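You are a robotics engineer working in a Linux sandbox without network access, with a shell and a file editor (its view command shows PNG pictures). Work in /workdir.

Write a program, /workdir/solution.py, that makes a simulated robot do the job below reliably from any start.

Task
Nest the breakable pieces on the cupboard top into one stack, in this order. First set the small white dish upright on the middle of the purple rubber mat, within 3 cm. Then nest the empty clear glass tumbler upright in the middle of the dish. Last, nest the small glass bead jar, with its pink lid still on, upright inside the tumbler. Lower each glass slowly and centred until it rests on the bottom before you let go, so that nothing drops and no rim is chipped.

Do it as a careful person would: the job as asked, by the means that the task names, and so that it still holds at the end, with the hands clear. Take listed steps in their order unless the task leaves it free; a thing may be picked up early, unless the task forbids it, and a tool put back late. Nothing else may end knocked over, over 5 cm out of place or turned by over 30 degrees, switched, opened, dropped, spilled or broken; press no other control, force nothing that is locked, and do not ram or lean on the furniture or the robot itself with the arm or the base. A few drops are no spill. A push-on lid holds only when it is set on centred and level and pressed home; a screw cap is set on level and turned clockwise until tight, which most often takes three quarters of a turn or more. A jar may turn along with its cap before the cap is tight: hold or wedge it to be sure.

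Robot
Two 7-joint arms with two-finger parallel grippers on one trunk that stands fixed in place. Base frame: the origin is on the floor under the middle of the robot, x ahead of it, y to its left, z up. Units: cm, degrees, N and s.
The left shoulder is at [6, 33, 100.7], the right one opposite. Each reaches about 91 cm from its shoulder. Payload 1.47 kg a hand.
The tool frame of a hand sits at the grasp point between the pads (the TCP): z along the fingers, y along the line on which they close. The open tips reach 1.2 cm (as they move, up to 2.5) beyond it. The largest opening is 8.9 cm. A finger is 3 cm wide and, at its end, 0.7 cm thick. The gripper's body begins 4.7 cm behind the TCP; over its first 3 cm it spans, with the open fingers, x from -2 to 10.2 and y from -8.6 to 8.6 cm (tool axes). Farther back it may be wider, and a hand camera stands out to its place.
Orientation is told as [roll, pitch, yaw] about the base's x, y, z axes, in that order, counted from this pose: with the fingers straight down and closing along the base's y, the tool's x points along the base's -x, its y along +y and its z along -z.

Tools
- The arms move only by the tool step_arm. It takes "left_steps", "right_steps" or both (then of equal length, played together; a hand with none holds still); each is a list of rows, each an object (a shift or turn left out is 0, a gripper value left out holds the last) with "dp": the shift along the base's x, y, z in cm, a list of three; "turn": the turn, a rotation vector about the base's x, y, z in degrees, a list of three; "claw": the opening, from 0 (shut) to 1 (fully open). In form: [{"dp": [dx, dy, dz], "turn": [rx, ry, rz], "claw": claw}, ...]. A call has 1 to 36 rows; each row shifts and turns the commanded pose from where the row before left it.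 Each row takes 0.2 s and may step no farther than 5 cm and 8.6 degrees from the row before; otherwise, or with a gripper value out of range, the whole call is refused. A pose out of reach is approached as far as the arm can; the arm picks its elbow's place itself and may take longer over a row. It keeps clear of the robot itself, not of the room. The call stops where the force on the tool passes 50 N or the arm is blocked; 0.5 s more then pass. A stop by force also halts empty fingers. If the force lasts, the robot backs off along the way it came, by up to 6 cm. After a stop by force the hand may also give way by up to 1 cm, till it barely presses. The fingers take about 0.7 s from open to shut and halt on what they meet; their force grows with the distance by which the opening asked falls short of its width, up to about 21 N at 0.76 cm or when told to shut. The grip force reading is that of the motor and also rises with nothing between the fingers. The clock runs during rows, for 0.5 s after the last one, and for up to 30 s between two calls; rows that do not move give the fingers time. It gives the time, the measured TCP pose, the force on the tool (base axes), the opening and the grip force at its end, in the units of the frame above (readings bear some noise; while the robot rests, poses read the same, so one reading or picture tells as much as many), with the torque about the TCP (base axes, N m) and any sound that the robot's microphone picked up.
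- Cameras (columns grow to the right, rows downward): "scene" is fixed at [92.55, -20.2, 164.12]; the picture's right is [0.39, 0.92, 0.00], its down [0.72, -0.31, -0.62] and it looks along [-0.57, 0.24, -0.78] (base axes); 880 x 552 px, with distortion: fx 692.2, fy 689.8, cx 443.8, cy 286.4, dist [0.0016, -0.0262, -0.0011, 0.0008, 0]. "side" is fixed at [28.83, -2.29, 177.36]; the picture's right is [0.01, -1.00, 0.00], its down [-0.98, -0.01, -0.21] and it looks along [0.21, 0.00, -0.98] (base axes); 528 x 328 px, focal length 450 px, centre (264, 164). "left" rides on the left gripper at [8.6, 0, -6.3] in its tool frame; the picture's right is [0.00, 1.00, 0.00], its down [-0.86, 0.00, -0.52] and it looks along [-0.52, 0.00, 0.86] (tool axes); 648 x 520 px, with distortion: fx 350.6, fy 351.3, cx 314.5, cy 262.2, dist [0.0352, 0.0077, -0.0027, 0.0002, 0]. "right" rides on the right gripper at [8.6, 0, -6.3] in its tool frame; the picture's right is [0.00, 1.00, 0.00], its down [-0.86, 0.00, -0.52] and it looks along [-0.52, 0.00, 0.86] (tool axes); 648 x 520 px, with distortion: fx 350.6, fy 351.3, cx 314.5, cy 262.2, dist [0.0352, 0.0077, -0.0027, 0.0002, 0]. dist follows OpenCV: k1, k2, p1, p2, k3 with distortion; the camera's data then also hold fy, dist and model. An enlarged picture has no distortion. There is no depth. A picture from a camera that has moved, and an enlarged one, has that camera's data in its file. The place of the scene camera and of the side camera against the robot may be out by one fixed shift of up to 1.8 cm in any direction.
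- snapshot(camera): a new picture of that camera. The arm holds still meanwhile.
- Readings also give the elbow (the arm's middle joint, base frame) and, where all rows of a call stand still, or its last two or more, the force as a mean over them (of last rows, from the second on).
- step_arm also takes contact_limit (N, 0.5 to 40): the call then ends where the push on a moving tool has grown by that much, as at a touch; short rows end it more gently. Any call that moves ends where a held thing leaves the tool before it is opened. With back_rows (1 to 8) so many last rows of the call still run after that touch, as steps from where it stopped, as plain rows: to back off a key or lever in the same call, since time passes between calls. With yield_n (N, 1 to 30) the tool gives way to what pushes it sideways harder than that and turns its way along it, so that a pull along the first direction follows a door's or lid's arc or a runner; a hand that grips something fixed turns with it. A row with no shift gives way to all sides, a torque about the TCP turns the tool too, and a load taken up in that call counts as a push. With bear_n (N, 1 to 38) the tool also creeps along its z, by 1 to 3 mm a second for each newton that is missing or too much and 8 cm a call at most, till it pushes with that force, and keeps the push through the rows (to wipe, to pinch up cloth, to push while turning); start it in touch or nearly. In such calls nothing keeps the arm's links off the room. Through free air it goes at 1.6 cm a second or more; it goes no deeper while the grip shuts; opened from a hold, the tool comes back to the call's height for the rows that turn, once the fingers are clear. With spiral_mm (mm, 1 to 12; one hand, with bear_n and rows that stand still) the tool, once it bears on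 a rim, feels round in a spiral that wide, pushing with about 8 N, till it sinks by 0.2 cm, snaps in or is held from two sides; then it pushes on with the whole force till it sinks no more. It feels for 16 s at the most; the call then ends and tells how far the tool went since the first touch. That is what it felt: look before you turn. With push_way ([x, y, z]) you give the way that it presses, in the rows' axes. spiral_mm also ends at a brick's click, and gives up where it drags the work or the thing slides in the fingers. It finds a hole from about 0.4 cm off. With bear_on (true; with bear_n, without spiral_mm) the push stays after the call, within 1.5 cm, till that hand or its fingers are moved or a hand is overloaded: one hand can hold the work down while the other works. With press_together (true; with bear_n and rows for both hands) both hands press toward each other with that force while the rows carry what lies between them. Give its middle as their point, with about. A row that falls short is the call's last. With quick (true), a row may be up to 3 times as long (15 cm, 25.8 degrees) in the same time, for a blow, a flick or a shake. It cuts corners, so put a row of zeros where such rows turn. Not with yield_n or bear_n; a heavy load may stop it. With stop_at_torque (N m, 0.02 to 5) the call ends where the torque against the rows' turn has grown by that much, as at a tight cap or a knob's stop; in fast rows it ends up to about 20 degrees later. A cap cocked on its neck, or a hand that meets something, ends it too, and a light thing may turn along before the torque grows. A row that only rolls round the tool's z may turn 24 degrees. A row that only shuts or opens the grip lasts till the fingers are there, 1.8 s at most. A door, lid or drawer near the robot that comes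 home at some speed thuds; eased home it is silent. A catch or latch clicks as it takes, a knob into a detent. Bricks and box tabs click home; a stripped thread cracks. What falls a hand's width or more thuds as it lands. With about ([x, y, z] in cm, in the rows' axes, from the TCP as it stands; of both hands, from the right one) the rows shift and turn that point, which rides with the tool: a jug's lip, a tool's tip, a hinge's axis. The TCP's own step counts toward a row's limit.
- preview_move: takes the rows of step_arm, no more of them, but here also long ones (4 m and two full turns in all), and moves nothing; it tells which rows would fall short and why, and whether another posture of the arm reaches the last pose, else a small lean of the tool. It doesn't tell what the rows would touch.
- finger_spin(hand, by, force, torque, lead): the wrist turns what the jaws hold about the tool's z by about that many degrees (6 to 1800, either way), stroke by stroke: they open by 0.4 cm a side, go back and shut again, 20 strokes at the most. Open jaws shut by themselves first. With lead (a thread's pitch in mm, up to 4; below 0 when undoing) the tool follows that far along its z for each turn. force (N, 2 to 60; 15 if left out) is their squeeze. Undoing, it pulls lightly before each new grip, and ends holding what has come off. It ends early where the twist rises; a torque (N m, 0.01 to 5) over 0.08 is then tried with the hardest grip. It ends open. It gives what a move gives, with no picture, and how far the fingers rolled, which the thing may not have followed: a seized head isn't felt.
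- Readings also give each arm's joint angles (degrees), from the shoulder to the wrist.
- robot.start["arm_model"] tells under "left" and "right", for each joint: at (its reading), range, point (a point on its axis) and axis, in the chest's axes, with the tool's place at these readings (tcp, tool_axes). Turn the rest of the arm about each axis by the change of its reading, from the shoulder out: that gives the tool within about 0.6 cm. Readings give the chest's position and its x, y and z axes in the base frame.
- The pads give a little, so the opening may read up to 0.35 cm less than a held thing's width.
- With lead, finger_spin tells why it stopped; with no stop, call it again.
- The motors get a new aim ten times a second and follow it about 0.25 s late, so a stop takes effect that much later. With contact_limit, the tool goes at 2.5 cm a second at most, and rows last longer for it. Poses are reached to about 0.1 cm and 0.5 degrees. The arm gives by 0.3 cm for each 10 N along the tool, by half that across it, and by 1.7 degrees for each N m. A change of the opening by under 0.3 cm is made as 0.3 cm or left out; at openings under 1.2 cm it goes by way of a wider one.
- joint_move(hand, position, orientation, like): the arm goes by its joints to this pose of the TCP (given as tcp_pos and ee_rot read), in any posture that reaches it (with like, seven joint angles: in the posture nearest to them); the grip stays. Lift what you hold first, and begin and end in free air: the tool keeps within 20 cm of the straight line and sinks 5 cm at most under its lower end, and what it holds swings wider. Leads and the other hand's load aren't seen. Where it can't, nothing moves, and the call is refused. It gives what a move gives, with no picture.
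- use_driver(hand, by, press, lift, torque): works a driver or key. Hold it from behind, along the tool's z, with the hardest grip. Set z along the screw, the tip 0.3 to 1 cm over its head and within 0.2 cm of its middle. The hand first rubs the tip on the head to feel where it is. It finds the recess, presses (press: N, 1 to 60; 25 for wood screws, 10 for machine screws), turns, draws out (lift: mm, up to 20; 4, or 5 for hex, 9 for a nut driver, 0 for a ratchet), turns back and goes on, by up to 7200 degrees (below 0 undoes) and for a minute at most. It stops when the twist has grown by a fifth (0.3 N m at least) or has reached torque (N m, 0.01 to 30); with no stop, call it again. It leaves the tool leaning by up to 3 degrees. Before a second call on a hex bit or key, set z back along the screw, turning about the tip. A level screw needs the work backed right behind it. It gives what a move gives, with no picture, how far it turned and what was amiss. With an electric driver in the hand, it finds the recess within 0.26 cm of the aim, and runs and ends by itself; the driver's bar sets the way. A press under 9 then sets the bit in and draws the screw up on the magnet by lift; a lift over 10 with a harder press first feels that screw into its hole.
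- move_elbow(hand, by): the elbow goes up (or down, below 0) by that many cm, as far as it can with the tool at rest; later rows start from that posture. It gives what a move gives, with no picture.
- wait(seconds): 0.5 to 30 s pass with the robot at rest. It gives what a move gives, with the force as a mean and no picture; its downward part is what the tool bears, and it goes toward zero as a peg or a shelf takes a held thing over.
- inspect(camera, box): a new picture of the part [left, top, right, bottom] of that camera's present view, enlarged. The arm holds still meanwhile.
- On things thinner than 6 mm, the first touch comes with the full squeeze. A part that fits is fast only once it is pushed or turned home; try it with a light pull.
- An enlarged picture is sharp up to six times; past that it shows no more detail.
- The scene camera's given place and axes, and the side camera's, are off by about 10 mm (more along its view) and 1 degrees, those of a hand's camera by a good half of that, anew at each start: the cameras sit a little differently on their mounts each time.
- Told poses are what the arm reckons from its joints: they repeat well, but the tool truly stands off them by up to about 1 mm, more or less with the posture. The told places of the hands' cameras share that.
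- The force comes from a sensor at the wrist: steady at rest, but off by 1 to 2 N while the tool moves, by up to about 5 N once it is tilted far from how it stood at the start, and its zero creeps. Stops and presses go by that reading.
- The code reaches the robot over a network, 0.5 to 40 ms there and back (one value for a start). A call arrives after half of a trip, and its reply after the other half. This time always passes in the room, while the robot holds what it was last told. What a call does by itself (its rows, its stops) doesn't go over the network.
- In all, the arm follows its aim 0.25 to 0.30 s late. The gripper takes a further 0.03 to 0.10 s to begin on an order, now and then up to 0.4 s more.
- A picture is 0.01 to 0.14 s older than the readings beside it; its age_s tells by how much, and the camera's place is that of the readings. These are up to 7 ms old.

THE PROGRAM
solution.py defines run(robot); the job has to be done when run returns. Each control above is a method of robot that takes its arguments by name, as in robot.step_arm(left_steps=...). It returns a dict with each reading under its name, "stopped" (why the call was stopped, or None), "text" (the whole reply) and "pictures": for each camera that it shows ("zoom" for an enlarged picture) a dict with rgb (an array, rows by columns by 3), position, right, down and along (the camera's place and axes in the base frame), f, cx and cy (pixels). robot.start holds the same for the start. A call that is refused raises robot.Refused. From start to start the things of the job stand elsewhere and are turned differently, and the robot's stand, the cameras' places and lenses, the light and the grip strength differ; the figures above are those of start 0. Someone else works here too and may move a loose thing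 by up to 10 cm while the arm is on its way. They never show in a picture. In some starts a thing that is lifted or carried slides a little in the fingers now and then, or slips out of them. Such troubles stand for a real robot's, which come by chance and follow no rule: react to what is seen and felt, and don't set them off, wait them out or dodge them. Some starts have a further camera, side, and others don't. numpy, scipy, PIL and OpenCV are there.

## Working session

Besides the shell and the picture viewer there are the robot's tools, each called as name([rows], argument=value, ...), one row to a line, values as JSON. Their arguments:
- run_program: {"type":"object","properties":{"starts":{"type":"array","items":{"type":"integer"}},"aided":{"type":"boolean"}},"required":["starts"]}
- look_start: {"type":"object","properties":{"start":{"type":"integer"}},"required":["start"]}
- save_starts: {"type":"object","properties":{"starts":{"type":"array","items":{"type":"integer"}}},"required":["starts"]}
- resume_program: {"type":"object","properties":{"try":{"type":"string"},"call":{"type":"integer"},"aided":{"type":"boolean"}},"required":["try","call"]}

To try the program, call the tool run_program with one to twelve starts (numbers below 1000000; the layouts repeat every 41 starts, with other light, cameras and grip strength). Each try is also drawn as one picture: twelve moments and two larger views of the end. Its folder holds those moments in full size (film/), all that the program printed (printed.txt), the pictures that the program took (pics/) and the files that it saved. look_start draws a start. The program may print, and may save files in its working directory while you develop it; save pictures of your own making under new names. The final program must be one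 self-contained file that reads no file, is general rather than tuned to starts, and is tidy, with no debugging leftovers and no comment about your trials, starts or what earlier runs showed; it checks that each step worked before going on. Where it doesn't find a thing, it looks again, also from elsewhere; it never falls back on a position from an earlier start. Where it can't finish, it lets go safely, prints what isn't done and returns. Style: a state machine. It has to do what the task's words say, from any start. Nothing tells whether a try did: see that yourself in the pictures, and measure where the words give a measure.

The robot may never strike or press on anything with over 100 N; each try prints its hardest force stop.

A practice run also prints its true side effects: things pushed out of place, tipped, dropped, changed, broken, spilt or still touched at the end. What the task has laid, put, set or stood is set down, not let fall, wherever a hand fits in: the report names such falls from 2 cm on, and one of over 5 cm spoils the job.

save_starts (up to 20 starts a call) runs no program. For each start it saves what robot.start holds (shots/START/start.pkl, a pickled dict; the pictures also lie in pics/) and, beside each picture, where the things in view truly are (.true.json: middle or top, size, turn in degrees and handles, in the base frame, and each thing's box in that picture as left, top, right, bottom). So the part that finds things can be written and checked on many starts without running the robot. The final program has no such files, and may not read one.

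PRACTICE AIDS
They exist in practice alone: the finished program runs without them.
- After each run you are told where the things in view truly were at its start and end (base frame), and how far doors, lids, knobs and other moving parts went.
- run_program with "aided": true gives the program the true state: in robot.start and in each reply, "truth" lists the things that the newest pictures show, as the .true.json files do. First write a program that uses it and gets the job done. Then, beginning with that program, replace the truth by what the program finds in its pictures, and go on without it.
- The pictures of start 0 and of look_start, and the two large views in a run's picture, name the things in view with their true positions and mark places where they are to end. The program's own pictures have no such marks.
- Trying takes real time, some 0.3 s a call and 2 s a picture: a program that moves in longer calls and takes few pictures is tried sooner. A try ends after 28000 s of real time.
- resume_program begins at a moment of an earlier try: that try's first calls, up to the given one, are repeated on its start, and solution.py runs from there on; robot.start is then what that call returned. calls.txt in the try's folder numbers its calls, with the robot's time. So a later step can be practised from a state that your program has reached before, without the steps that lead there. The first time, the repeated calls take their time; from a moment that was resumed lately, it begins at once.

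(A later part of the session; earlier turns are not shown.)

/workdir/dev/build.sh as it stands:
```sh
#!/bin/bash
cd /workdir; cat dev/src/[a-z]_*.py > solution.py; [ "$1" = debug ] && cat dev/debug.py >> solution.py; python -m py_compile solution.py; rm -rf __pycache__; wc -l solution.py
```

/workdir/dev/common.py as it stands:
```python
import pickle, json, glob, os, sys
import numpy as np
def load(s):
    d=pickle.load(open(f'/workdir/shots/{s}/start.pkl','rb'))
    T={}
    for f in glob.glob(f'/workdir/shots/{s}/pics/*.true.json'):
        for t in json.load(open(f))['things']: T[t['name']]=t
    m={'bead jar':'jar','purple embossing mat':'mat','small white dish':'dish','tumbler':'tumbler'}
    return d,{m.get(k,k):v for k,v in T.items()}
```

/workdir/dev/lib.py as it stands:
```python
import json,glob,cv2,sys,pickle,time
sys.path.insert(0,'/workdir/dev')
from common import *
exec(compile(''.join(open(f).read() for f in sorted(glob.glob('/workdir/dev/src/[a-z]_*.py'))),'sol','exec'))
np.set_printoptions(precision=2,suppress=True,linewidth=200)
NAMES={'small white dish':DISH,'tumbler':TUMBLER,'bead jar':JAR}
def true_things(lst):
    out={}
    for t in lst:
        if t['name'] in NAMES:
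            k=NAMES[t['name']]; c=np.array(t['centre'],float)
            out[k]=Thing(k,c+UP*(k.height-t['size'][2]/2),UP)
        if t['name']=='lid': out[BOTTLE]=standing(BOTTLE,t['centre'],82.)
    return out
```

```bash
cd /workdir; for s in 94 1002 1053 1077; do echo == $s; grep -n "approach\|look_again\|seen" runs/024_start$s/log.txt | cut -c1-170 | head -24; done
```

```text
== 94
7:  41.1    #28 seen dish [-0.02 -0.15  0.  ] d51 | tumbler [-0.61 -0.16  0.  ] d55 | jar [-0.07  0.05  0.05] d49 |
8:  44.2    #31 seen dish [-0.18 -0.25  0.  ] d49 | jar [-0.37 -0.18  0.05] d47 | bottle [102.61 -15.4  103.8 ] d42 |
11:  56.1 #38 approach dish right [ 73.5  -30.33  95.21] az 80 lean 22 [-1. 42. -7. 62. 28. 76. -3.]
12:  56.1    #39 seen dish [-0.07  0.11  0.  ] d21 |
13:  59.3    #41 seen
14:  61.1 #42 look_again dish right [ 73.83 -29.03  93.01] az 80 lean 22 [ 0. 44. -6. 63. 27. 73. -2.]
15:  65.3    #46 seen dish [-0.11 -0.02  0.  ] d35 | jar [-0.17  0.17  0.05] d33 |
18:  77.6 #53 approach dish left [ 60.8  -14.82  95.3 ] az -0 lean 22 [ 42.  43.   5.  64. -22.  60. -36.]
19:  77.6    #54 seen dish [-0.1 -0.1  0. ] d21 | jar [-0.29 -0.31  0.05] d30 |
20:  80.8    #56 seen dish [-0.04 -0.02  0.  ] d17 |
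32:  94.4    #66 seen
40: 118.7    #80 seen dish [-0.09  0.02  0.05] d39 | tumbler [-0.06 -0.08  0.  ] d45 | jar [-0.2  -0.15  0.05] d41 |
43: 131.5 #87 approach tumbler right [71.12  8.79 95.93] az 50 lean 50 [ 26.  38.  10.  85.  44.  13. -59.]
44: 131.5    #88 seen tumbler [-0.31  0.16  0.  ] d16 |
45: 134.7    #90 seen tumbler [-0.29  0.19  0.  ] d12 |
57: 152.9    #102 seen
59: 156.0    #105 seen dish [-0.16  0.09  0.05] d27 |
65: 160.3    #109 seen
73: 186.2    #123 seen dish [-0.24 -0.01  0.05] d38 | tumbler [-0.27  0.07 -0.05] d32 | jar [0.03 0.3  0.05] d47 |
76: 197.2 #130 approach jar right [ 77.49 -10.6  100.71] az 20 lean 40 [16. 30.  2. 87.  3. 23. -5.]
77: 197.2    #131 seen jar [-0.08  0.08  0.05] d19 |
78: 200.4    #133 seen jar [-0.13  0.14  0.05] d15 |
90: 219.3    #145 seen dish [-0.15 -0.04  0.05] d30 |
92: 222.0    #148 seen dish [-0.18 -0.02  0.05] d33 | tumbler [-0.2   0.07 -0.05] d27 |
== 1002
7:  41.9    #28 seen dish [ 0.03 -0.19  0.  ] d52 | tumbler [-0.09 -0.2   0.  ] d55 | jar [-0.09 -0.08  0.05] d50 | bottle [ 99.23 -19.2  103.8 ] d48 |
10:  54.7 #35 approach dish right [ 72.82 -21.39  95.21] az -70 lean 22 [ 13.  44.   7.  58. -28.  78.   4.]
11:  54.7    #36 seen dish [0.1  0.02 0.  ] d22 |
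12:  57.8    #38 seen
13:  59.9 #39 look_again dish right [ 73.22 -22.13  92.92] az -70 lean 22 [ 12.  45.   7.  61. -28.  75.   5.]
14:  64.0    #43 seen
15:  68.5    #46 seen dish [ 0.02 -0.09  0.  ] d34 | jar [-0.03 -0.03  0.05] d48 |
18:  80.8 #53 approach dish right [ 69.54 -43.05  95.24] az 80 lean 22 [-11.  38. -10.  68.  28.  79. -15.]
19:  80.8    #54 seen dish [ 0.07 -0.03  0.  ] d22 |
20:  83.9    #56 seen dish [0.07 0.17 0.  ] d18 |
32:  97.9    #66 seen
40: 122.4    #80 seen dish [ 0.07 -0.11  0.05] d40 | jar [ 0.   -0.06  0.05] d42 |
43: 133.0 #87 approach tumbler left [70.45  4.95 97.55] az 9 lean 30 [ 22.  30.   7.  84. -30.  45.  55.]
44: 133.0    #88 seen tumbler [0.04 0.09 0.  ] d17 | jar [0.03 0.13 0.05] d19 |
45: 136.2    #90 seen tumbler [0.04 0.09 0.  ] d13 |
57: 156.7    #102 seen dish [0.1  0.1  0.05] d20 |
65: 182.4    #116 seen dish [0.14 0.17 0.05] d40 | tumbler [ 0.09  0.2  -0.05] d34 | jar [0.01 0.2  0.05] d36 |
68: 194.1 #123 approach jar right [ 67.17  -2.81 102.65] az 29 lean 10 [26. 36.  0. 59.  0. 74. -4.]
69: 194.1    #124 seen dish [ 0.07 -0.11  0.05] d38 | jar [-0.   -0.    0.05] d20 |
70: 197.3    #126 seen dish [ 0.04 -0.06  0.05] d36 | jar [-0.05 -0.    0.05] d17 |
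82: 216.3    #138 seen dish [ 0.1  -0.02  0.05] d29 | tumbler [ 0.09  0.03 -0.05] d23 |
90: 246.8    #153 seen dish [ 0.03 -0.06  0.05] d40 | tumbler [-0.08 -0.01 -0.05] d33 | jar [-0.01 -0.06 -0.1 ] d32 |
== 1053
7:  39.6    #28 seen dish [ 0.05 -0.09  0.  ] d57 | tumbler [-0.06 -0.08  0.  ] d53 | jar [-0.06 -0.02  0.05] d48 | bottle [ 95.91 -15.5  103.8 ] d43 |
10:  51.3 #35 approach dish right [ 68.11 -28.05  95.29] az -89 lean 22 [  5.  35.  11.  72. -28.  80.  21.]
11:  51.3    #36 seen dish [0.  0.1 0. ] d21 |
12:  54.4    #38 seen dish [-0.01  0.01  0.  ] d17 |
24:  70.4    #48 seen
32:  95.1    #62 seen dish [ 0.04 -0.02  0.05] d39 | tumbler [-0.02 -0.05  0.  ] d40 |
35: 107.6 #69 approach tumbler right [65.57  8.69 96.84] az 30 lean 40 [ 34.  28.   1.  96. -12.  16.  14.]
36: 107.6    #70 seen tumbler [0.01 0.03 0.  ] d16 |
37: 110.8    #72 seen tumbler [-0.03 -0.09  0.  ] d14 |
40: 125.2 #80 approach tumbler left [59.76 13.44 96.79] az 20 lean 40 [ -3.   6.  31. 121. -57.  38.  88.]
41: 125.2    #81 seen tumbler [-0.11 -0.11  0.  ] d17 |
42: 128.3    #83 seen tumbler [-0.12 -0.12  0.  ] d13 |
54: 145.6    #95 seen
56: 150.9    #100 seen dish [-0.03 -0.09  0.05] d22 |
62: 155.9    #105 seen
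70: 180.4    #119 seen dish [ 0.14 -0.05  0.05] d40 | tumbler [ 0.04  0.02 -0.05] d33 |
73: 192.2 #126 approach jar right [ 74.26  -8.02 101.71] az 20 lean 30 [19. 29.  1. 80. -1. 40.  0.]
74: 192.2    #127 seen jar [-0.07 -0.04  0.05] d20 |
75: 195.3    #129 seen jar [-0.04 -0.05  0.05] d16 |
87: 214.8    #141 seen dish [ 0.04 -0.02  0.05] d30 | tumbler [-0.02  0.04 -0.05] d23 |
94: 244.2    #154 seen dish [ 0.03 -0.01  0.05] d39 | tumbler [-0.03  0.01 -0.05] d32 | jar [0.02 0.06 0.  ] d30 |
== 1077
7:  44.1    #28 seen dish [ 0.18 -0.25  0.  ] d51 | tumbler [ 0.06 -0.23  0.  ] d53 | jar [ 0.04 -0.17  0.05] d50 | bottle [103.01  -1.51 103.8 ] d48 |
10:  58.1 #35 approach dish left [66.45 -5.39 95.22] az 20 lean 22 [ 35.  43.   6.  62. -25.  65. -23.]
11:  58.1    #36 seen dish [-0.07  0.01  0.  ] d21 | jar [-0.26 -0.1   0.05] d31 |
12:  61.2    #38 seen dish [-0.06 -0.09  0.  ] d12 |
15:  76.1 #46 approach dish left [ 63.64 -11.27  95.23] az -1 lean 22 [ 39.  41.   4.  67. -20.  57. -40.]
16:  76.1    #47 seen dish [-0.08  0.01  0.  ] d21 | jar [-0.24 -0.06  0.05] d39 |
17:  79.3    #49 seen dish [-0.09  0.03  0.  ] d17 | jar [-0.51 -0.36  0.05] d37 |
29:  94.2    #59 seen
36: 116.2    #71 seen dish [-0.01 -0.01  0.05] d39 | tumbler [-0.11  0.13  0.  ] d45 |
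39: 126.1 #78 approach tumbler left [66.47 26.82 98.84] az -29 lean 0 [ 6. 27.  0. 77.  0. 75. -5.]
40: 126.1    #79 seen dish [ 0.02 -0.09  0.05] d34 | tumbler [-0.05  0.06  0.  ] d16 |
41: 129.3    #81 seen tumbler [-0.05  0.08  0.  ] d12 |
53: 146.8    #93 seen dish [-0.03  0.02  0.05] d17 |
61: 172.4    #107 seen dish [-0.06 -0.02  0.05] d39 | tumbler [-0.09 -0.   -0.05] d32 |
64: 183.9 #114 approach jar left [ 80.1   10.46 100.67] az -20 lean 40 [16. 36.  2. 78.  3. 26. -6.]
65: 183.9    #115 seen jar [-0.15  0.08  0.05] d20 |
66: 187.2    #117 seen jar [-0.14  0.07  0.05] d16 |
78: 207.0    #129 seen dish [-0.08  0.01  0.05] d30 |
80: 209.8    #132 seen dish [-0.12 -0.01  0.05] d34 | tumbler [-0.14  0.02 -0.05] d27 |
86: 212.4    #135 seen dish [-0.09  0.01  0.05] d30 |
94: 244.4    #150 seen dish [-0.1   0.03  0.05] d39 | tumbler [-0.15  0.08 -0.05] d32 | jar [-0.06  0.07  0.  ] d30 |
```

```bash
cd /workdir; dev/build.sh debug
```

```text
1537 solution.py
```

run_program(starts=[1050,1051,1055,1056,1057,1060,1061,1063,1064,1065,1094,23], aided=true)

```text
start 1050: the program ran to its end; ended at 244 s after 155 calls; force stops 0; side effects: none; picture: runs/025_start1050/film.png
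truly, at the start (base frame, cm): small white dish middle [75.3, -17.6, 83.8], turned 12.0 degrees; purple embossing mat middle [61.9, -1.6, 82.1], turned 134.0 degrees; tumbler middle [86.5, 8.0, 86.6], turned -147.0 degrees; bead jar middle [92.1, -15.3, 86.6], turned -151.0 degrees
truly, at the end (base frame, cm): small white dish middle [62.0, -1.8, 83.9], turned 11.0 degrees; purple embossing mat middle [61.9, -1.6, 82.1], turned 134.0 degrees; tumbler middle [62.0, -1.8, 87.9], turned -147.0 degrees; bead jar middle [62.0, -1.7, 89.2], turned -161.0 degrees
truly, parts that move: left paper cupboard door turns from 0 (shut) to 108 (open) degrees: 0 at the start, 0 to 0 on the way, 0 at the end; small spray bottle trigger turns from 0 (shut) to 20 (open) degrees: -0 at the start, -0 to -0 on the way, -0 at the end
Done: dish, tumbler and jar are nested on the mat.

start 1051: the program ran to its end; ended at 234 s after 147 calls; force stops 0; side effects: none; picture: runs/025_start1051/film.png
truly, at the start (base frame, cm): small white dish middle [66.4, -10.9, 83.8], turned 162.0 degrees; purple embossing mat middle [58.7, 5.0, 82.1], turned -45.0 degrees; tumbler middle [76.2, 23.5, 86.6], turned 171.0 degrees; bead jar middle [90.1, 9.1, 86.6], turned 76.0 degrees
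truly, at the end (base frame, cm): small white dish middle [58.6, 5.1, 83.9], turned 164.0 degrees; purple embossing mat middle [58.7, 5.0, 82.1], turned -45.0 degrees; tumbler middle [58.6, 5.1, 87.9], turned 171.0 degrees; bead jar middle [58.7, 5.2, 89.1], turned 76.0 degrees; bead jar lid middle [58.7, 5.3, 93.4], turned 76.0 degrees
truly, parts that move: left paper cupboard door turns from 0 (shut) to 108 (open) degrees: 0 at the start, 0 to 0 on the way, 0 at the end
Done: dish, tumbler and jar are nested on the mat.

start 1055: the program ran to its end; ended at 221 s after 141 calls; force stops 0; side effects: none; picture: runs/025_start1055/film.png
truly, at the start (base frame, cm): small white dish middle [70.0, -6.4, 83.8], turned -135.0 degrees; purple embossing mat middle [55.2, 8.5, 82.1], turned -45.0 degrees; tumbler middle [68.6, 21.9, 86.6], turned -135.0 degrees; bead jar middle [79.9, 9.2, 86.6], turned -135.0 degrees
truly, at the end (base frame, cm): small white dish middle [55.0, 8.6, 83.9], turned -135.0 degrees; purple embossing mat middle [55.2, 8.5, 82.1], turned -45.0 degrees; tumbler middle [55.0, 8.6, 87.9], turned -136.0 degrees; bead jar middle [55.0, 8.5, 89.1], turned -135.0 degrees; bead jar lid middle [55.0, 8.5, 93.4], turned -135.0 degrees
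truly, parts that move: left paper cupboard door turns from 0 (shut) to 108 (open) degrees: 0 at the start, 0 to 0 on the way, 0 at the end
Done: dish, tumbler and jar are nested on the mat.

start 1056: the program ran to its end; ended at 249 s after 153 calls; force stops 0; side effects: none; picture: runs/025_start1056/film.png
truly, at the start (base frame, cm): small white dish middle [85.2, -16.6, 83.8], turned -12.0 degrees; purple embossing mat middle [59.6, 14.1, 82.1], turned 134.0 degrees; tumbler middle [70.3, 29.0, 86.6], turned -13.0 degrees; bead jar middle [88.2, 5.9, 86.6], turned -176.0 degrees
truly, at the end (base frame, cm): small white dish middle [59.7, 14.2, 83.9], turned -11.0 degrees; purple embossing mat middle [59.6, 14.1, 82.1], turned 134.0 degrees; tumbler middle [59.7, 14.2, 87.9], turned -13.0 degrees; bead jar middle [59.6, 14.2, 89.2], turned -176.0 degrees; bead jar lid middle [59.6, 14.2, 93.4], turned -176.0 degrees
The dish does not show where it was; planning anew.
Done: dish, tumbler and jar are nested on the mat.

start 1057: the program ran to its end; ended at 237 s after 150 calls; force stops 0; side effects: none; picture: runs/025_start1057/film.png
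truly, at the start (base frame, cm): small white dish middle [63.6, -24.1, 83.8], turned -48.0 degrees; purple embossing mat middle [45.2, 7.0, 82.1], turned 155.0 degrees; tumbler middle [63.1, 18.0, 86.6], turned 75.0 degrees; bead jar middle [62.7, -3.0, 86.6], turned -6.0 degrees; bead jar lid middle [62.6, -3.0, 90.9], turned -6.0 degrees
truly, at the end (base frame, cm): small white dish middle [45.3, 7.3, 83.9], turned -46.0 degrees; purple embossing mat middle [45.2, 7.0, 82.1], turned 155.0 degrees; tumbler middle [45.3, 7.3, 87.9], turned 75.0 degrees; bead jar middle [45.5, 7.3, 89.1], turned -6.0 degrees; bead jar lid middle [45.5, 7.3, 93.4], turned -6.0 degrees
Done: dish, tumbler and jar are nested on the mat.

start 1060: the program ran to its end; ended at 232 s after 146 calls; force stops 0; side effects: none; picture: runs/025_start1060/film.png
truly, at the start (base frame, cm): small white dish middle [80.1, -7.1, 83.8], turned 57.0 degrees; purple embossing mat middle [59.1, 11.3, 82.1], turned -12.0 degrees; tumbler middle [73.0, 27.4, 86.6], turned 2.0 degrees; bead jar middle [84.6, 8.6, 86.6], turned -25.0 degrees
truly, at the end (base frame, cm): small white dish middle [59.1, 11.2, 83.9], turned 56.0 degrees; purple embossing mat middle [59.1, 11.3, 82.1], turned -12.0 degrees; tumbler middle [59.1, 11.2, 87.9], turned 2.0 degrees; bead jar middle [59.0, 11.3, 89.1], turned -26.0 degrees; bead jar lid middle [59.1, 11.3, 93.4], turned -26.0 degrees
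truly, parts that move: left paper cupboard door turns from 0 (shut) to 108 (open) degrees: 0 at the start, 0 to 0 on the way, 0 at the end
Done: dish, tumbler and jar are nested on the mat.

start 1061: the program ran to its end; ended at 272 s after 169 calls; force stops 0; side effects: none; picture: runs/025_start1061/film.png
truly, at the start (base frame, cm): small white dish middle [62.4, -6.8, 83.8], turned -132.0 degrees; purple embossing mat middle [48.4, -1.6, 82.1], turned 134.0 degrees; tumbler middle [62.6, 20.3, 86.6], turned -179.0 degrees; bead jar middle [85.4, -5.7, 86.6], turned 41.0 degrees
truly, at the end (base frame, cm): small white dish middle [48.2, -1.4, 83.9], turned -136.0 degrees; purple embossing mat middle [48.4, -1.6, 82.1], turned 134.0 degrees; tumbler middle [48.2, -1.4, 87.9], turned -179.0 degrees; bead jar middle [48.0, -1.4, 89.2], turned 41.0 degrees; bead jar lid middle [48.1, -1.4, 93.4], turned 41.0 degrees
truly, parts that move: left paper cupboard door turns from 0 (shut) to 108 (open) degrees: 0 at the start, 0 to 0 on the way, 0 at the end
Setback in grip: the fingers closed to 0.0 cm, not on the dish
Done: dish, tumbler and jar are nested on the mat.

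start 1063: the program ran to its end; ended at 541 s after 472 calls; force stops 0; side effects: none; picture: runs/025_start1063/film.png
truly, at the start (base frame, cm): small white dish middle [79.2, -20.2, 83.8], turned -87.0 degrees; purple embossing mat middle [56.9, 8.5, 82.1], turned 134.0 degrees; tumbler middle [69.9, 2.9, 86.6], turned 140.0 degrees; bead jar middle [83.9, 4.7, 86.6], turned 129.0 degrees
truly, at the end (base frame, cm): small white dish middle [79.2, -20.2, 83.8], turned -87.0 degrees; purple embossing mat middle [56.9, 8.5, 82.1], turned 134.0 degrees; tumbler middle [69.9, 2.9, 86.6], turned 140.0 degrees; bead jar middle [83.9, 4.7, 86.6], turned 129.0 degrees
Setback in survey: not found: dish
Setback in survey: not found: dish
Setback in survey: not found: dish
Setback in survey: not found: dish
Setback in survey: not found: dish
Setback in survey: not found: dish
Setback in survey: not found: dish
Setback in survey: not found: dish
Setback in survey: not found: dish
Setback in survey: not found: dish
Setback in survey: not found: dish
Setback in survey: not found: dish
Not done: set the dish on the middle of the mat; nest the tumbler in the dish; nest the jar in the tumbler.

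start 1064: the program ran to its end; ended at 240 s after 147 calls; force stops 0; side effects: none; picture: runs/025_start1064/film.png
truly, at the start (base frame, cm): small white dish middle [67.4, -9.1, 83.8], turned 78.0 degrees; purple embossing mat middle [46.2, -0.8, 82.1], turned -40.0 degrees; tumbler middle [73.6, 18.2, 86.6], turned -84.0 degrees; bead jar middle [80.6, 2.7, 86.6], turned -64.0 degrees
truly, at the end (base frame, cm): small white dish middle [46.4, -0.8, 83.9], turned 79.0 degrees; purple embossing mat middle [46.2, -0.8, 82.1], turned -41.0 degrees; tumbler middle [46.4, -0.8, 87.9], turned -54.0 degrees; bead jar middle [46.2, -0.7, 89.1], turned -64.0 degrees; bead jar lid middle [46.1, -0.6, 93.4], turned -64.0 degrees
truly, parts that move: left paper cupboard door turns from 0 (shut) to 108 (open) degrees: 0 at the start, 0 to 0 on the way, 0 at the end
Done: dish, tumbler and jar are nested on the mat.

start 1065: the program ran to its end; ended at 246 s after 151 calls; force stops 0; side effects: none; picture: runs/025_start1065/film.png
truly, at the start (base frame, cm): small white dish middle [74.8, -4.4, 83.8], turned 88.0 degrees; purple embossing mat middle [44.5, 2.8, 82.1], turned 131.0 degrees; tumbler middle [69.7, 12.4, 86.6], turned 68.0 degrees; bead jar middle [87.9, 0.1, 86.6], turned -126.0 degrees
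truly, at the end (base frame, cm): small white dish middle [44.6, 2.8, 83.9], turned 88.0 degrees; purple embossing mat middle [44.6, 2.8, 82.1], turned 131.0 degrees; tumbler middle [44.6, 2.8, 87.9], turned 68.0 degrees; bead jar middle [44.5, 2.5, 89.1], turned -166.0 degrees; bead jar lid middle [44.5, 2.4, 93.4], turned -166.0 degrees
truly, parts that move: small spray bottle trigger turns from 0 (shut) to 20 (open) degrees: -0 at the start, -0 to -0 on the way, -0 at the end
Done: dish, tumbler and jar are nested on the mat.

start 1094: the program ran to its end; ended at 236 s after 150 calls; force stops 0; side effects: none; picture: runs/025_start1094/film.png
truly, at the start (base frame, cm): small white dish middle [68.1, -37.0, 83.8], turned 69.0 degrees; purple embossing mat middle [52.0, -4.2, 82.1], turned -129.0 degrees; tumbler middle [71.1, 12.0, 86.6], turned 116.0 degrees; bead jar middle [79.1, -6.3, 86.6], turned 144.0 degrees
truly, at the end (base frame, cm): small white dish middle [52.0, -4.0, 83.9], turned 67.0 degrees; purple embossing mat middle [52.0, -4.2, 82.1], turned -129.0 degrees; tumbler middle [52.0, -4.0, 87.9], turned 147.0 degrees; bead jar middle [51.9, -3.9, 89.2], turned 144.0 degrees; bead jar lid middle [51.9, -3.9, 93.4], turned 144.0 degrees
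Done: dish, tumbler and jar are nested on the mat.

start 23: the program ran to its end; ended at 267 s after 168 calls; force stops 0; side effects: none; picture: runs/025_start23/film.png
truly, at the start (base frame, cm): small white dish middle [71.1, -24.7, 83.8], turned 113.0 degrees; purple embossing mat middle [45.0, 7.6, 82.1], turned -133.0 degrees; tumbler middle [80.9, 2.0, 86.6], turned -70.0 degrees; bead jar middle [71.3, 11.6, 86.6], turned 25.0 degrees; bead jar lid middle [71.3, 11.6, 90.9], turned 25.0 degrees
truly, at the end (base frame, cm): small white dish middle [45.0, 7.6, 83.9], turned 114.0 degrees; purple embossing mat middle [45.0, 7.6, 82.1], turned -133.0 degrees; tumbler middle [45.0, 7.6, 87.9], turned -70.0 degrees; bead jar middle [45.0, 7.6, 89.2], turned 25.0 degrees; bead jar lid middle [45.0, 7.6, 93.4], turned 25.0 degrees
truly, parts that move: right paper cupboard door turns from 0 (shut) to 108 (open) degrees: 0 at the start, 0 to 0 on the way, 0 at the end
Setback in grip: the fingers closed to 0.0 cm, not on the dish
Done: dish, tumbler and jar are nested on the mat.
```

```bash
cd /workdir; head -40 runs/025_start1063/log.txt | cut -c1-200; tail -2 runs/025_start1063/log.txt; for s in 1061 23; do echo == $s; sed -n 7,32p runs/025_start$s/log.txt | cut -c1-200; done; ls runs/025_start1063/pics | head -30
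```

```text
   0.0 #0 orient None
   7.6 #2 calibrate None
  19.4 #12 calibrate None left [ 55.86  15.82 115.16] az -25 lean 15 [23. -1. -5. 93.  2. 74. 42.]
  38.8 #25 calibrate None right [ 50.4   11.15 115.19] az 39 lean 15 [ 45.  21.   1.  63.  -2.  80. -43.]
  38.8 #25 choose None right [ 50.4   11.15 115.19] az 39 lean 15 [ 45.  21.   1.  63.  -2.  80. -43.]
  38.8 #25 survey None right [ 50.4   11.15 115.19] az 39 lean 15 [ 45.  21.   1.  63.  -2.  80. -43.]
  42.9    #28 seen tumbler [-0.11 -0.16  0.  ] d51 |
  46.0    #31 seen
  49.7    #34 seen tumbler [-0.21 -0.16  0.  ] d47 | jar [-0.03 -0.06  0.05] d52 |
  53.3    #37 seen
  56.1    #40 seen tumbler [-0.2  -0.09  0.  ] d44 |
  59.2    #43 seen
  62.0    #46 seen
  66.3    #49 seen tumbler [-0.12 -0.1   0.  ] d37 |
  69.1    #52 seen tumbler [-0.17 -0.2   0.  ] d35 |
  77.8    #59 seen tumbler [0.14 0.15 0.  ] d35 | jar [0.12 0.07 0.05] d36 |
  80.2    #62 seen tumbler [0.19 0.07 0.  ] d32 | jar [0.18 0.08 0.05] d32 |
  80.2    !! Setback('not found: dish')
  80.2 #62 recover None left [ 72.74   7.57 113.17] az -20 lean 35 [18. 22.  4. 75. -3. 47.  2.]
  80.2 #62 calibrate None left [ 72.74   7.57 113.17] az -20 lean 35 [18. 22.  4. 75. -3. 47.  2.]
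  80.2 #62 choose None left [ 72.74   7.57 113.17] az -20 lean 35 [18. 22.  4. 75. -3. 47.  2.]
  80.2 #62 survey None left [ 72.74   7.57 113.17] az -20 lean 35 [18. 22.  4. 75. -3. 47.  2.]
  88.9    #69 seen tumbler [-0.08 -0.17  0.  ] d51 |
  91.7    #72 seen
  95.4    #75 seen tumbler [-0.18 -0.18  0.  ] d47 | jar [ 0.01 -0.09  0.05] d52 |
  98.9    #78 seen
 101.7    #81 seen tumbler [-0.18 -0.05  0.  ] d44 |
 104.8    #84 seen
 107.7    #87 seen
 112.0    #90 seen tumbler [-0.15 -0.11  0.  ] d37 |
 114.8    #93 seen tumbler [-0.2  -0.21  0.  ] d35 |
 117.8    #96 seen tumbler [-0.19 -0.03  0.  ] d34 | jar [-0.08 -0.09  0.05] d39 |
 120.5    #99 seen tumbler [-0.08 -0.11  0.  ] d32 | jar [-0.13 -0.05  0.05] d33 |
 120.5    !! Setback('not found: dish')
 120.5 #99 recover None right [ 73.15  -0.76 113.28] az 25 lean 35 [21. 31.  8. 63. -5. 52.  3.]
 120.5 #99 calibrate None right [ 73.15  -0.76 113.28] az 25 lean 35 [21. 31.  8. 63. -5. 52.  3.]
 120.5 #99 choose None right [ 73.15  -0.76 113.28] az 25 lean 35 [21. 31.  8. 63. -5. 52.  3.]
 120.5 #99 survey None right [ 73.15  -0.76 113.28] az 25 lean 35 [21. 31.  8. 63. -5. 52.  3.]
 124.5    #102 seen tumbler [-0.09 -0.16  0.  ] d55 |
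 127.0    #105 seen
 535.1 #469 finish None right [ 73.16  -0.7  113.19] az 26 lean 35 [21. 31.  7. 62. -5. 52.  3.]
 541.1 end; real 803 s wall (315.0, np.float64(69.61871354884694)) [array([-0.01,  0.  ,  0.  , -0.35, -0.  ,  0.37]), array([ 0.01,  0.01,  0.  , -0.41,  0.65,  0.22])]
== 1061
  40.4    #28 seen dish [-0.32 -0.16  0.  ] d53 | tumbler [-0.19 -0.21  0.  ] d55 | jar [-0.36  0.02  0.05] d49 | bottle [ 98.86 -11.77 103.8 ] d45 |
  40.4 #28 choose None right [ 65.58  -8.88 127.76] az 22 lean 35 [24. 15. -3. 60.  1. 70. -1.]
  40.4 #28 reach dish right [ 65.58  -8.88 127.76] az 22 lean 35 [24. 15. -3. 60.  1. 70. -1.]
  53.1 #35 approach dish right [57.51  0.87 95.2 ] az -60 lean 22 [ 32.  34.  13.  75. -29.  79.  21.]
  53.1    #36 seen dish [0.34 0.57 0.  ] d21 |
  56.3    #38 seen dish [0.14 0.94 0.  ] d17 |
  59.9 #39 grip dish right [59.88 -1.25 85.98] az -60 lean 22 [ 30.  39.  11.  81. -32.  67.  23.]
  63.1    !! Setback('the fingers closed to 0.0 cm, not on the dish')
  63.1 #41 recover dish right [59.87 -1.24 86.  ] az -60 lean 22 [ 30.  39.  11.  81. -31.  68.  23.]
  68.4 #43 look_again dish right [59.87 -1.24 91.98] az -60 lean 22 [ 30.  36.  12.  76. -30.  74.  20.]
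  72.6    #47 seen
  75.9    #50 seen tumbler [ 0.03 -0.21  0.  ] d45 |
  81.0    #53 seen dish [-0.1   0.33  0.  ] d39 | jar [-0.46  0.39  0.05] d38 |
  81.0 #53 choose dish right [ 57.8   -4.11 110.5 ] az 27 lean 15 [ 12.  12.  20.  85.  -6.  69. -43.]
  81.0 #53 reach dish right [ 57.8   -4.11 110.5 ] az 27 lean 15 [ 12.  12.  20.  85.  -6.  69. -43.]
  95.0 #60 approach dish left [63.42 -7.15 95.18] az -100 lean 22 [30. 44. -3. 60. 24. 70. 11.]
  95.0    #61 seen dish [-0.29  0.13  0.  ] d21 |
  98.2    #63 seen dish [-0.31  0.25  0.  ] d17 |
 101.8 #64 grip dish left [ 62.49 -10.97  85.94] az -100 lean 22 [33. 51. -1. 64. 25. 60. 10.]
 104.9    #67 load None top [-0.01 -0.15 -0.1 ] tilt 0.0 true tilt,foot (1, 81.9) foot 82.00 w 0.65
 104.9    #68 TRUE in hand [0.08 4.04 3.9 ] change [0. 0. 0.] down [-0.   -0.37  0.93] tilt 1 w 0.65 F [0.1, 0.0, -1.0] [0.04, -0.01, -0.02]
 108.4       match 1 0.76 [0. 0. 0.] 33
 108.4       match 27 0.76 [0. 0. 0.] 33
 108.4    #70 load False top [-0.02 -0.14 -0.08] tilt 0.2 true tilt,foot (1, 85.3) foot 85.42 w 0.65
 108.4 #70 carry dish left [ 62.47 -10.97  89.42] az -100 lean 22 [33. 49. -2. 61. 24. 64. 12.]
 112.1 #72 centre dish left [49.19  3.57 89.45] az -101 lean 22 [ 31.  11.  -4. 118.  30.  48.  -3.]
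== 23
  42.4    #28 seen dish [-0.09 -0.33  0.  ] d57 | tumbler [-0.06 -0.29  0.  ] d50 | jar [ 0.05 -0.26  0.05] d48 |
  45.4    #31 seen dish [-0.03 -0.27  0.  ] d50 | tumbler [ 0.02 -0.35  0.  ] d49 | jar [ 0.14 -0.2   0.05] d51 | bottle [ 99.36  -5.5  103.8 ] d46 |
  45.4 #31 choose None right [ 64.87 -16.   124.03] az 16 lean 45 [22. -3. -6. 96. -0. 41.  0.]
  45.4 #31 reach dish right [ 64.87 -16.   124.03] az 16 lean 45 [22. -3. -6. 96. -0. 41.  0.]
  56.8 #38 approach dish right [ 71.07 -34.13  95.24] az 91 lean 22 [ -4.  42.  -9.  62.  28.  82. -16.]
  56.8    #39 seen dish [ 0.18 -0.31  0.  ] d21 |
  60.0    #41 seen dish [ 0.18 -0.16  0.  ] d17 |
  63.7 #42 grip dish right [ 71.23 -30.22  85.94] az 90 lean 22 [ -0.  44.  -7.  73.  29.  68. -18.]
  66.7    !! Setback('the fingers closed to 0.0 cm, not on the dish')
  66.7 #44 recover dish right [ 71.23 -30.22  85.94] az 90 lean 22 [ -0.  44.  -7.  73.  29.  68. -18.]
  72.0 #46 look_again dish right [ 71.25 -30.18  91.92] az 90 lean 22 [ -1.  41.  -7.  68.  28.  75. -14.]
  76.2    #50 seen dish [ 0.19 -0.26  0.  ] d35 |
  76.2 #50 choose dish right [ 69.42 -25.14 110.9 ] az 7 lean 15 [ 16.  22. -12.  70.   5.  73.  -2.]
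  76.2 #50 reach dish right [ 69.42 -25.14 110.9 ] az 7 lean 15 [ 16.  22. -12.  70.   5.  73.  -2.]
  89.0 #57 approach dish left [ 67.31 -10.3   95.32] az -41 lean 22 [34. 43.  1. 65.  2. 50. 84.]
  89.0    #58 seen dish [-0.1  0.1  0. ] d20 |
  92.1    #60 seen dish [-0.11  0.08  0.  ] d17 |
  95.7 #61 grip dish left [ 69.95 -12.39  85.88] az -41 lean 22 [34. 58.  1. 55.  2. 46. 84.]
  98.8    #64 load None top [-0.01 -0.02  0.  ] tilt 0.0 true tilt,foot (0, 82.0) foot 82.00 w 0.7
  98.8    #65 TRUE in hand [0.08 4.13 3.99] change [0. 0. 0.] down [ 0.   -0.37  0.93] tilt 0 w 0.7 F [0.7, -0.1, -0.4] [0.07, 0.17, -0.01]
 102.3       match 1 0.35 [0. 0. 0.] 32
 102.3       match 27 0.50 [-0.1  0.   0.3] 32
 102.3    #67 load False top [-0.09 -0.06  0.03] tilt 0.1 true tilt,foot (0, 85.4) foot 85.43 w 0.7
 102.3 #67 carry dish left [ 69.88 -12.43  89.36] az -41 lean 22 [35. 56.  0. 52.  2. 50. 84.]
 108.1 #69 centre dish left [41.11 11.   89.39] az -41 lean 22 [ 30. -16.   2. 155.  11.  20.  72.]
 108.1       match 1 0.44 [0. 0. 0.] 32
000_left.json
000_left.png
000_right.json
000_right.png
000_scene.json
000_scene.png
000_side.json
000_side.png
007_left.json
007_left.png
011_left.json
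011_left.png
014_left.json
014_left.png
023_right.json
023_right.png
027_right.json
027_right.png
030_right.json
030_right.png
034_right.json
034_right.png
038_right.json
038_right.png
041_right.json
041_right.png
045_right.json
045_right.png
048_right.json
048_right.png
```

View /workdir/runs/025_start1063/film.png

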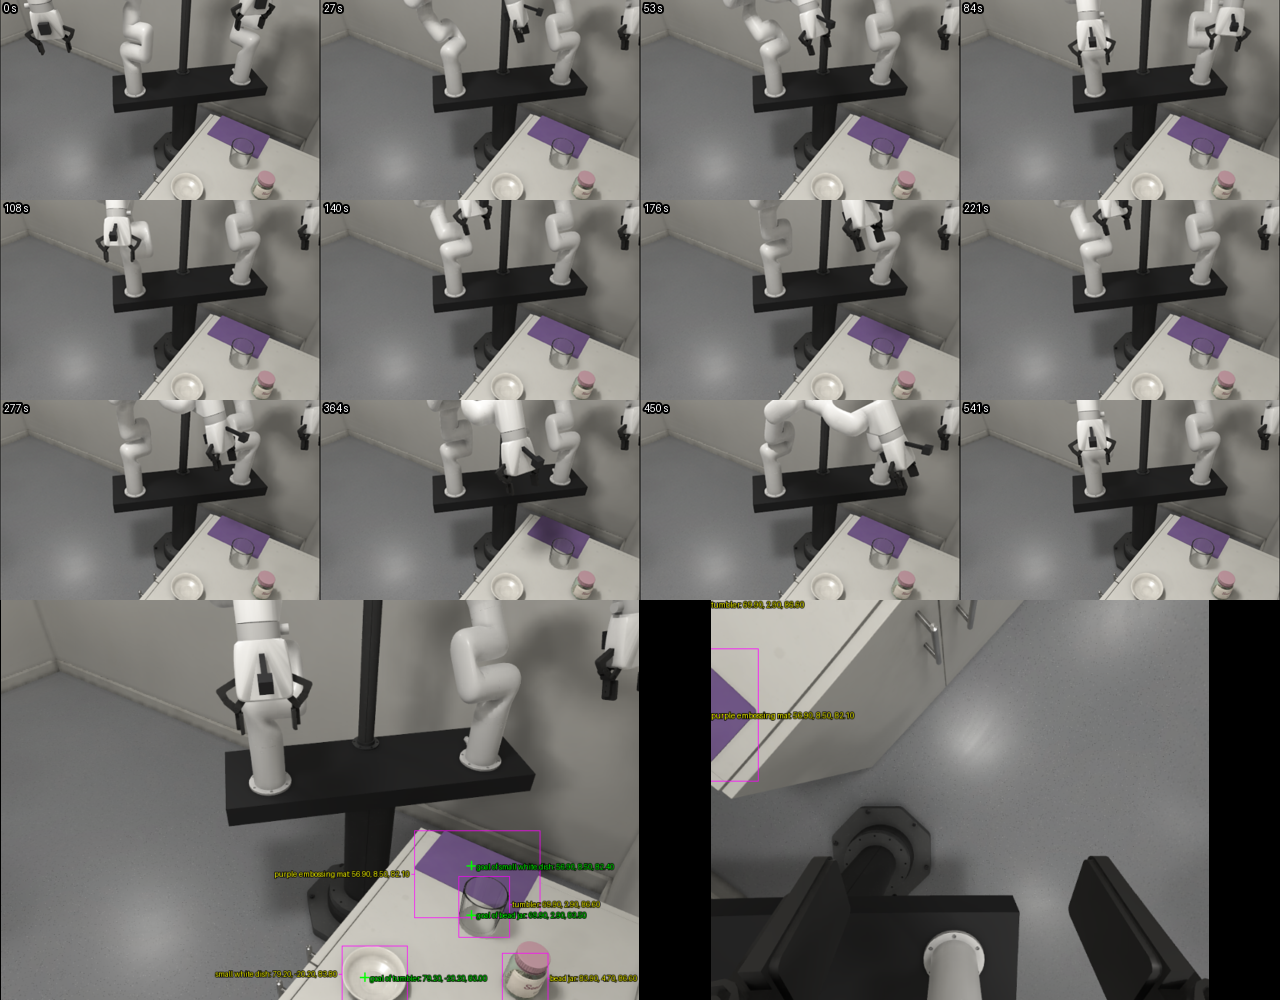

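```bash
cd /workdir/dev; cat t_wall2.py; cat t_wall.py | head -40; ls ../shots | wc -l; grep -h "end; real" ../runs/0{17,18,24,25}*/log.txt | sed 's/np.float64//g' | cut -c1-70 | awk '{print $7,$8}' | tr '\n' ' '; ls ../runs/025_start1063/pics/000*
```

```text
from lib import *
img=np.full((5*200,2*700,3),255,np.uint8)
for i in range(5):
    for d in (-10,0): cv2.line(img,(0,i*200+int((5-d)*10)),(1400,i*200+int((5-d)*10)),(190,190,190),1)
    cv2.line(img,(0,i*200),(1400,i*200),(0,0,0),2)
for i,(s,ang,off) in enumerate(((6,45,80),(17,45,80),(21,45,70),(29,0,70),(31,45,85))):
    out,pics,wall=pickle.load(open(f'/workdir/runs/008_start{s}/survey.pkl','rb'))
    for j,side in enumerate(('left','right')):
        P=[o for o in out if o[0]==side]
        mount,mat,mis=fit_mount([o[2] for o in P if o[1]!='d'],find_mat(View(P[0][2])))
        vs=[View(o[2],mount) for o in P]; t0=time.time()
        w=find_wall(vs,mat,np.array([[6,33,100],[6,-33,100.]]))
        p=np.append(mat[:2],0)+heading(float(ang))*(off-heading(float(ang))[:2]@mat[:2])
        print(s,side,w,'err',w[1]-p@heading(w[0]),time.time()-t0)
        for v,o in zip(vs,P):
            pts,nr=level_edges(v,mat); k=np.abs((nr-ang+90)%180-90)<15
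            d=pts[k]@heading(float(ang))-off; t=pts[k]@heading(ang-90.)
            d=np.where(d<-25,d+40,d); m=(d>-15)&(d<5)
            img[(i*200+(5-d[m])*10).astype(int),(j*700+np.clip((t[m]+20)*6,0,699)).astype(int)]=dict(c=(0,0,255),a=(0,160,0),b=(255,0,0),d=(0,0,0))[o[1]]
cv2.imwrite('m.png',cv2.erode(img,np.ones((2,2))))
import sys,time
from common import load
exec(open('src/a_head.py').read()+open('src/b_view.py').read())
np.set_printoptions(precision=1,suppress=True)
ims=[]
for s in range(41):
    d,T=load(s); t0=time.time()
    views={k:View(p) for k,p in d['pictures'].items()}
    mats={k:find_mat(v) for k,v in views.items()}
    m=next(mats[k] for k in('left','right','scene','side') if mats[k] is not None)
    w=find_wall([views[k] for k in('left','right','scene')],m,np.array([[6,33,100],[6,-33,100.]]))
    print(s,[None if x is None else (x[:2]-T['mat']['centre'][:2]) for x in mats.values()],w,'tumbler gap %.1f jar %.1f'%tuple(w[1]-heading(w[0])@T[n]['centre'] for n in('tumbler','jar')),'%.1f'%(time.time()-t0))
    v=views['scene']; im=v.picture['rgb'][:,:,::-1].copy()
    for off in (0,-50):
        P=heading(w[0])*(w[1]+off)+np.arange(-100,100,2.)[:,None]*heading(w[0]+90)+82*UP
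        for q in v.project(P): cv2.circle(im,tuple(q.astype(int)),3,(0,0,255),-1)
    ims.append(cv2.resize(im,(280,176),interpolation=cv2.INTER_AREA))
ims.append(ims[0]*0)
cv2.imwrite('m.png',np.vstack([np.hstack(ims[i:i+7]) for i in range(0,42,7)]))
141
((45.0), (79.67527265202834)) ((88.75), (50.79255973542234)) ((45.25), (79.5919846077346)) ((45.0), (69.90442936623607)) ((0.0), (69.75664645733039)) ((44.75), (70.11939237219872)) ((90.0), (54.93010589652065)) ((45.0), (64.68098002548292)) ((45.0), (64.72027902989791)) ((45.0), (84.63192926406154)) ((45.25), (74.77265427887583)) ((44.25), (80.18111455476532)) ((45.0), (74.64511866516777)) ((45.0), (79.97290806655145)) ((45.75), (69.1261400777215)) ((45.0), (79.75208036979603)) ((46.0), (74.07443240904291)) ((44.5), (75.60366273777562)) ((46.0), (73.54964956630957)) ((44.75), (80.05414388956017)) ((44.75), (65.05654143727071)) ((45.25), (84.73639075347208)) ((45.5), (74.49043196878559)) ((45.0), (79.78850462274096)) ((45.0), (64.72768108619985)) ((45.0), (64.81413646651202)) ((46.25), (74.09309048465346)) ((45.0), (85.00568439570084)) ((45.0), (64.85836683250365)) ((90.0), (49.84693495240435)) ((44.75), (80.0098245412451)) ((45.75), (69.12059305184094)) ((45.0), (79.947602554731)) ((45.25), (79.71241007587571)) ((44.75), (80.05056962492456)) ((45.0), (84.8434716036606)) ((44.75), (70.08444824490229)) ((45.0), (79.70801292635497)) ((45.0), (69.2214633523332)) (315.0, (69.61871354884694)) ((45.0), (69.85016081335372)) ((45.0), (70.13574293065633)) ((44.75), (65.05448945381283)) ((44.75), (74.95916435786488)) ../runs/025_start1063/pics/000_left.json
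../runs/025_start1063/pics/000_left.png
../runs/025_start1063/pics/000_right.json
../runs/025_start1063/pics/000_right.png
../runs/025_start1063/pics/000_scene.json
../runs/025_start1063/pics/000_scene.png
../runs/025_start1063/pics/000_side.json
../runs/025_start1063/pics/000_side.png
```

```bash
cd /workdir/dev; python - <<'E'
import cv2,numpy as np
ims=[cv2.imread(f'../shots/1063/pics/000_{n}.png') for n in ('left','right','scene')]
ims=[cv2.resize(i,(int(i.shape[1]*480/i.shape[0]),480)) for i in ims]
cv2.imwrite('m.png',np.hstack(ims))
E
cat ../shots/1063/pics/000_scene.true.json | head -c 2500
```

```text
{"time_s": 0.0, "things": [{"name": "small white dish", "centre": [79.2, -20.2, 83.8], "size": [11.0, 10.7, 3.6], "yaw": -87.0, "tilt": 0, "foot_top_z": [82.0, 85.6], "box": [470, 477, 560, 560]}, {"name": "purple embossing mat", "centre": [56.9, 8.5, 82.1], "size": [15.2, 22.6, 0.1], "yaw": 134.0, "tilt": 0, "foot_top_z": [82.0, 82.1], "box": [570, 318, 743, 438]}, {"name": "tumbler", "centre": [69.9, 2.9, 86.6], "size": [8.0, 7.8, 9.2], "yaw": 140.0, "tilt": 0, "foot_top_z": [82.0, 91.2], "box": [631, 381, 701, 465]}, {"name": "bead jar", "centre": [83.9, 4.7, 86.6], "size": [6.0, 6.0, 9.3], "yaw": 129.0, "tilt": 0, "foot_top_z": [82.0, 91.3], "box": [691, 487, 754, 553]}]}
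```

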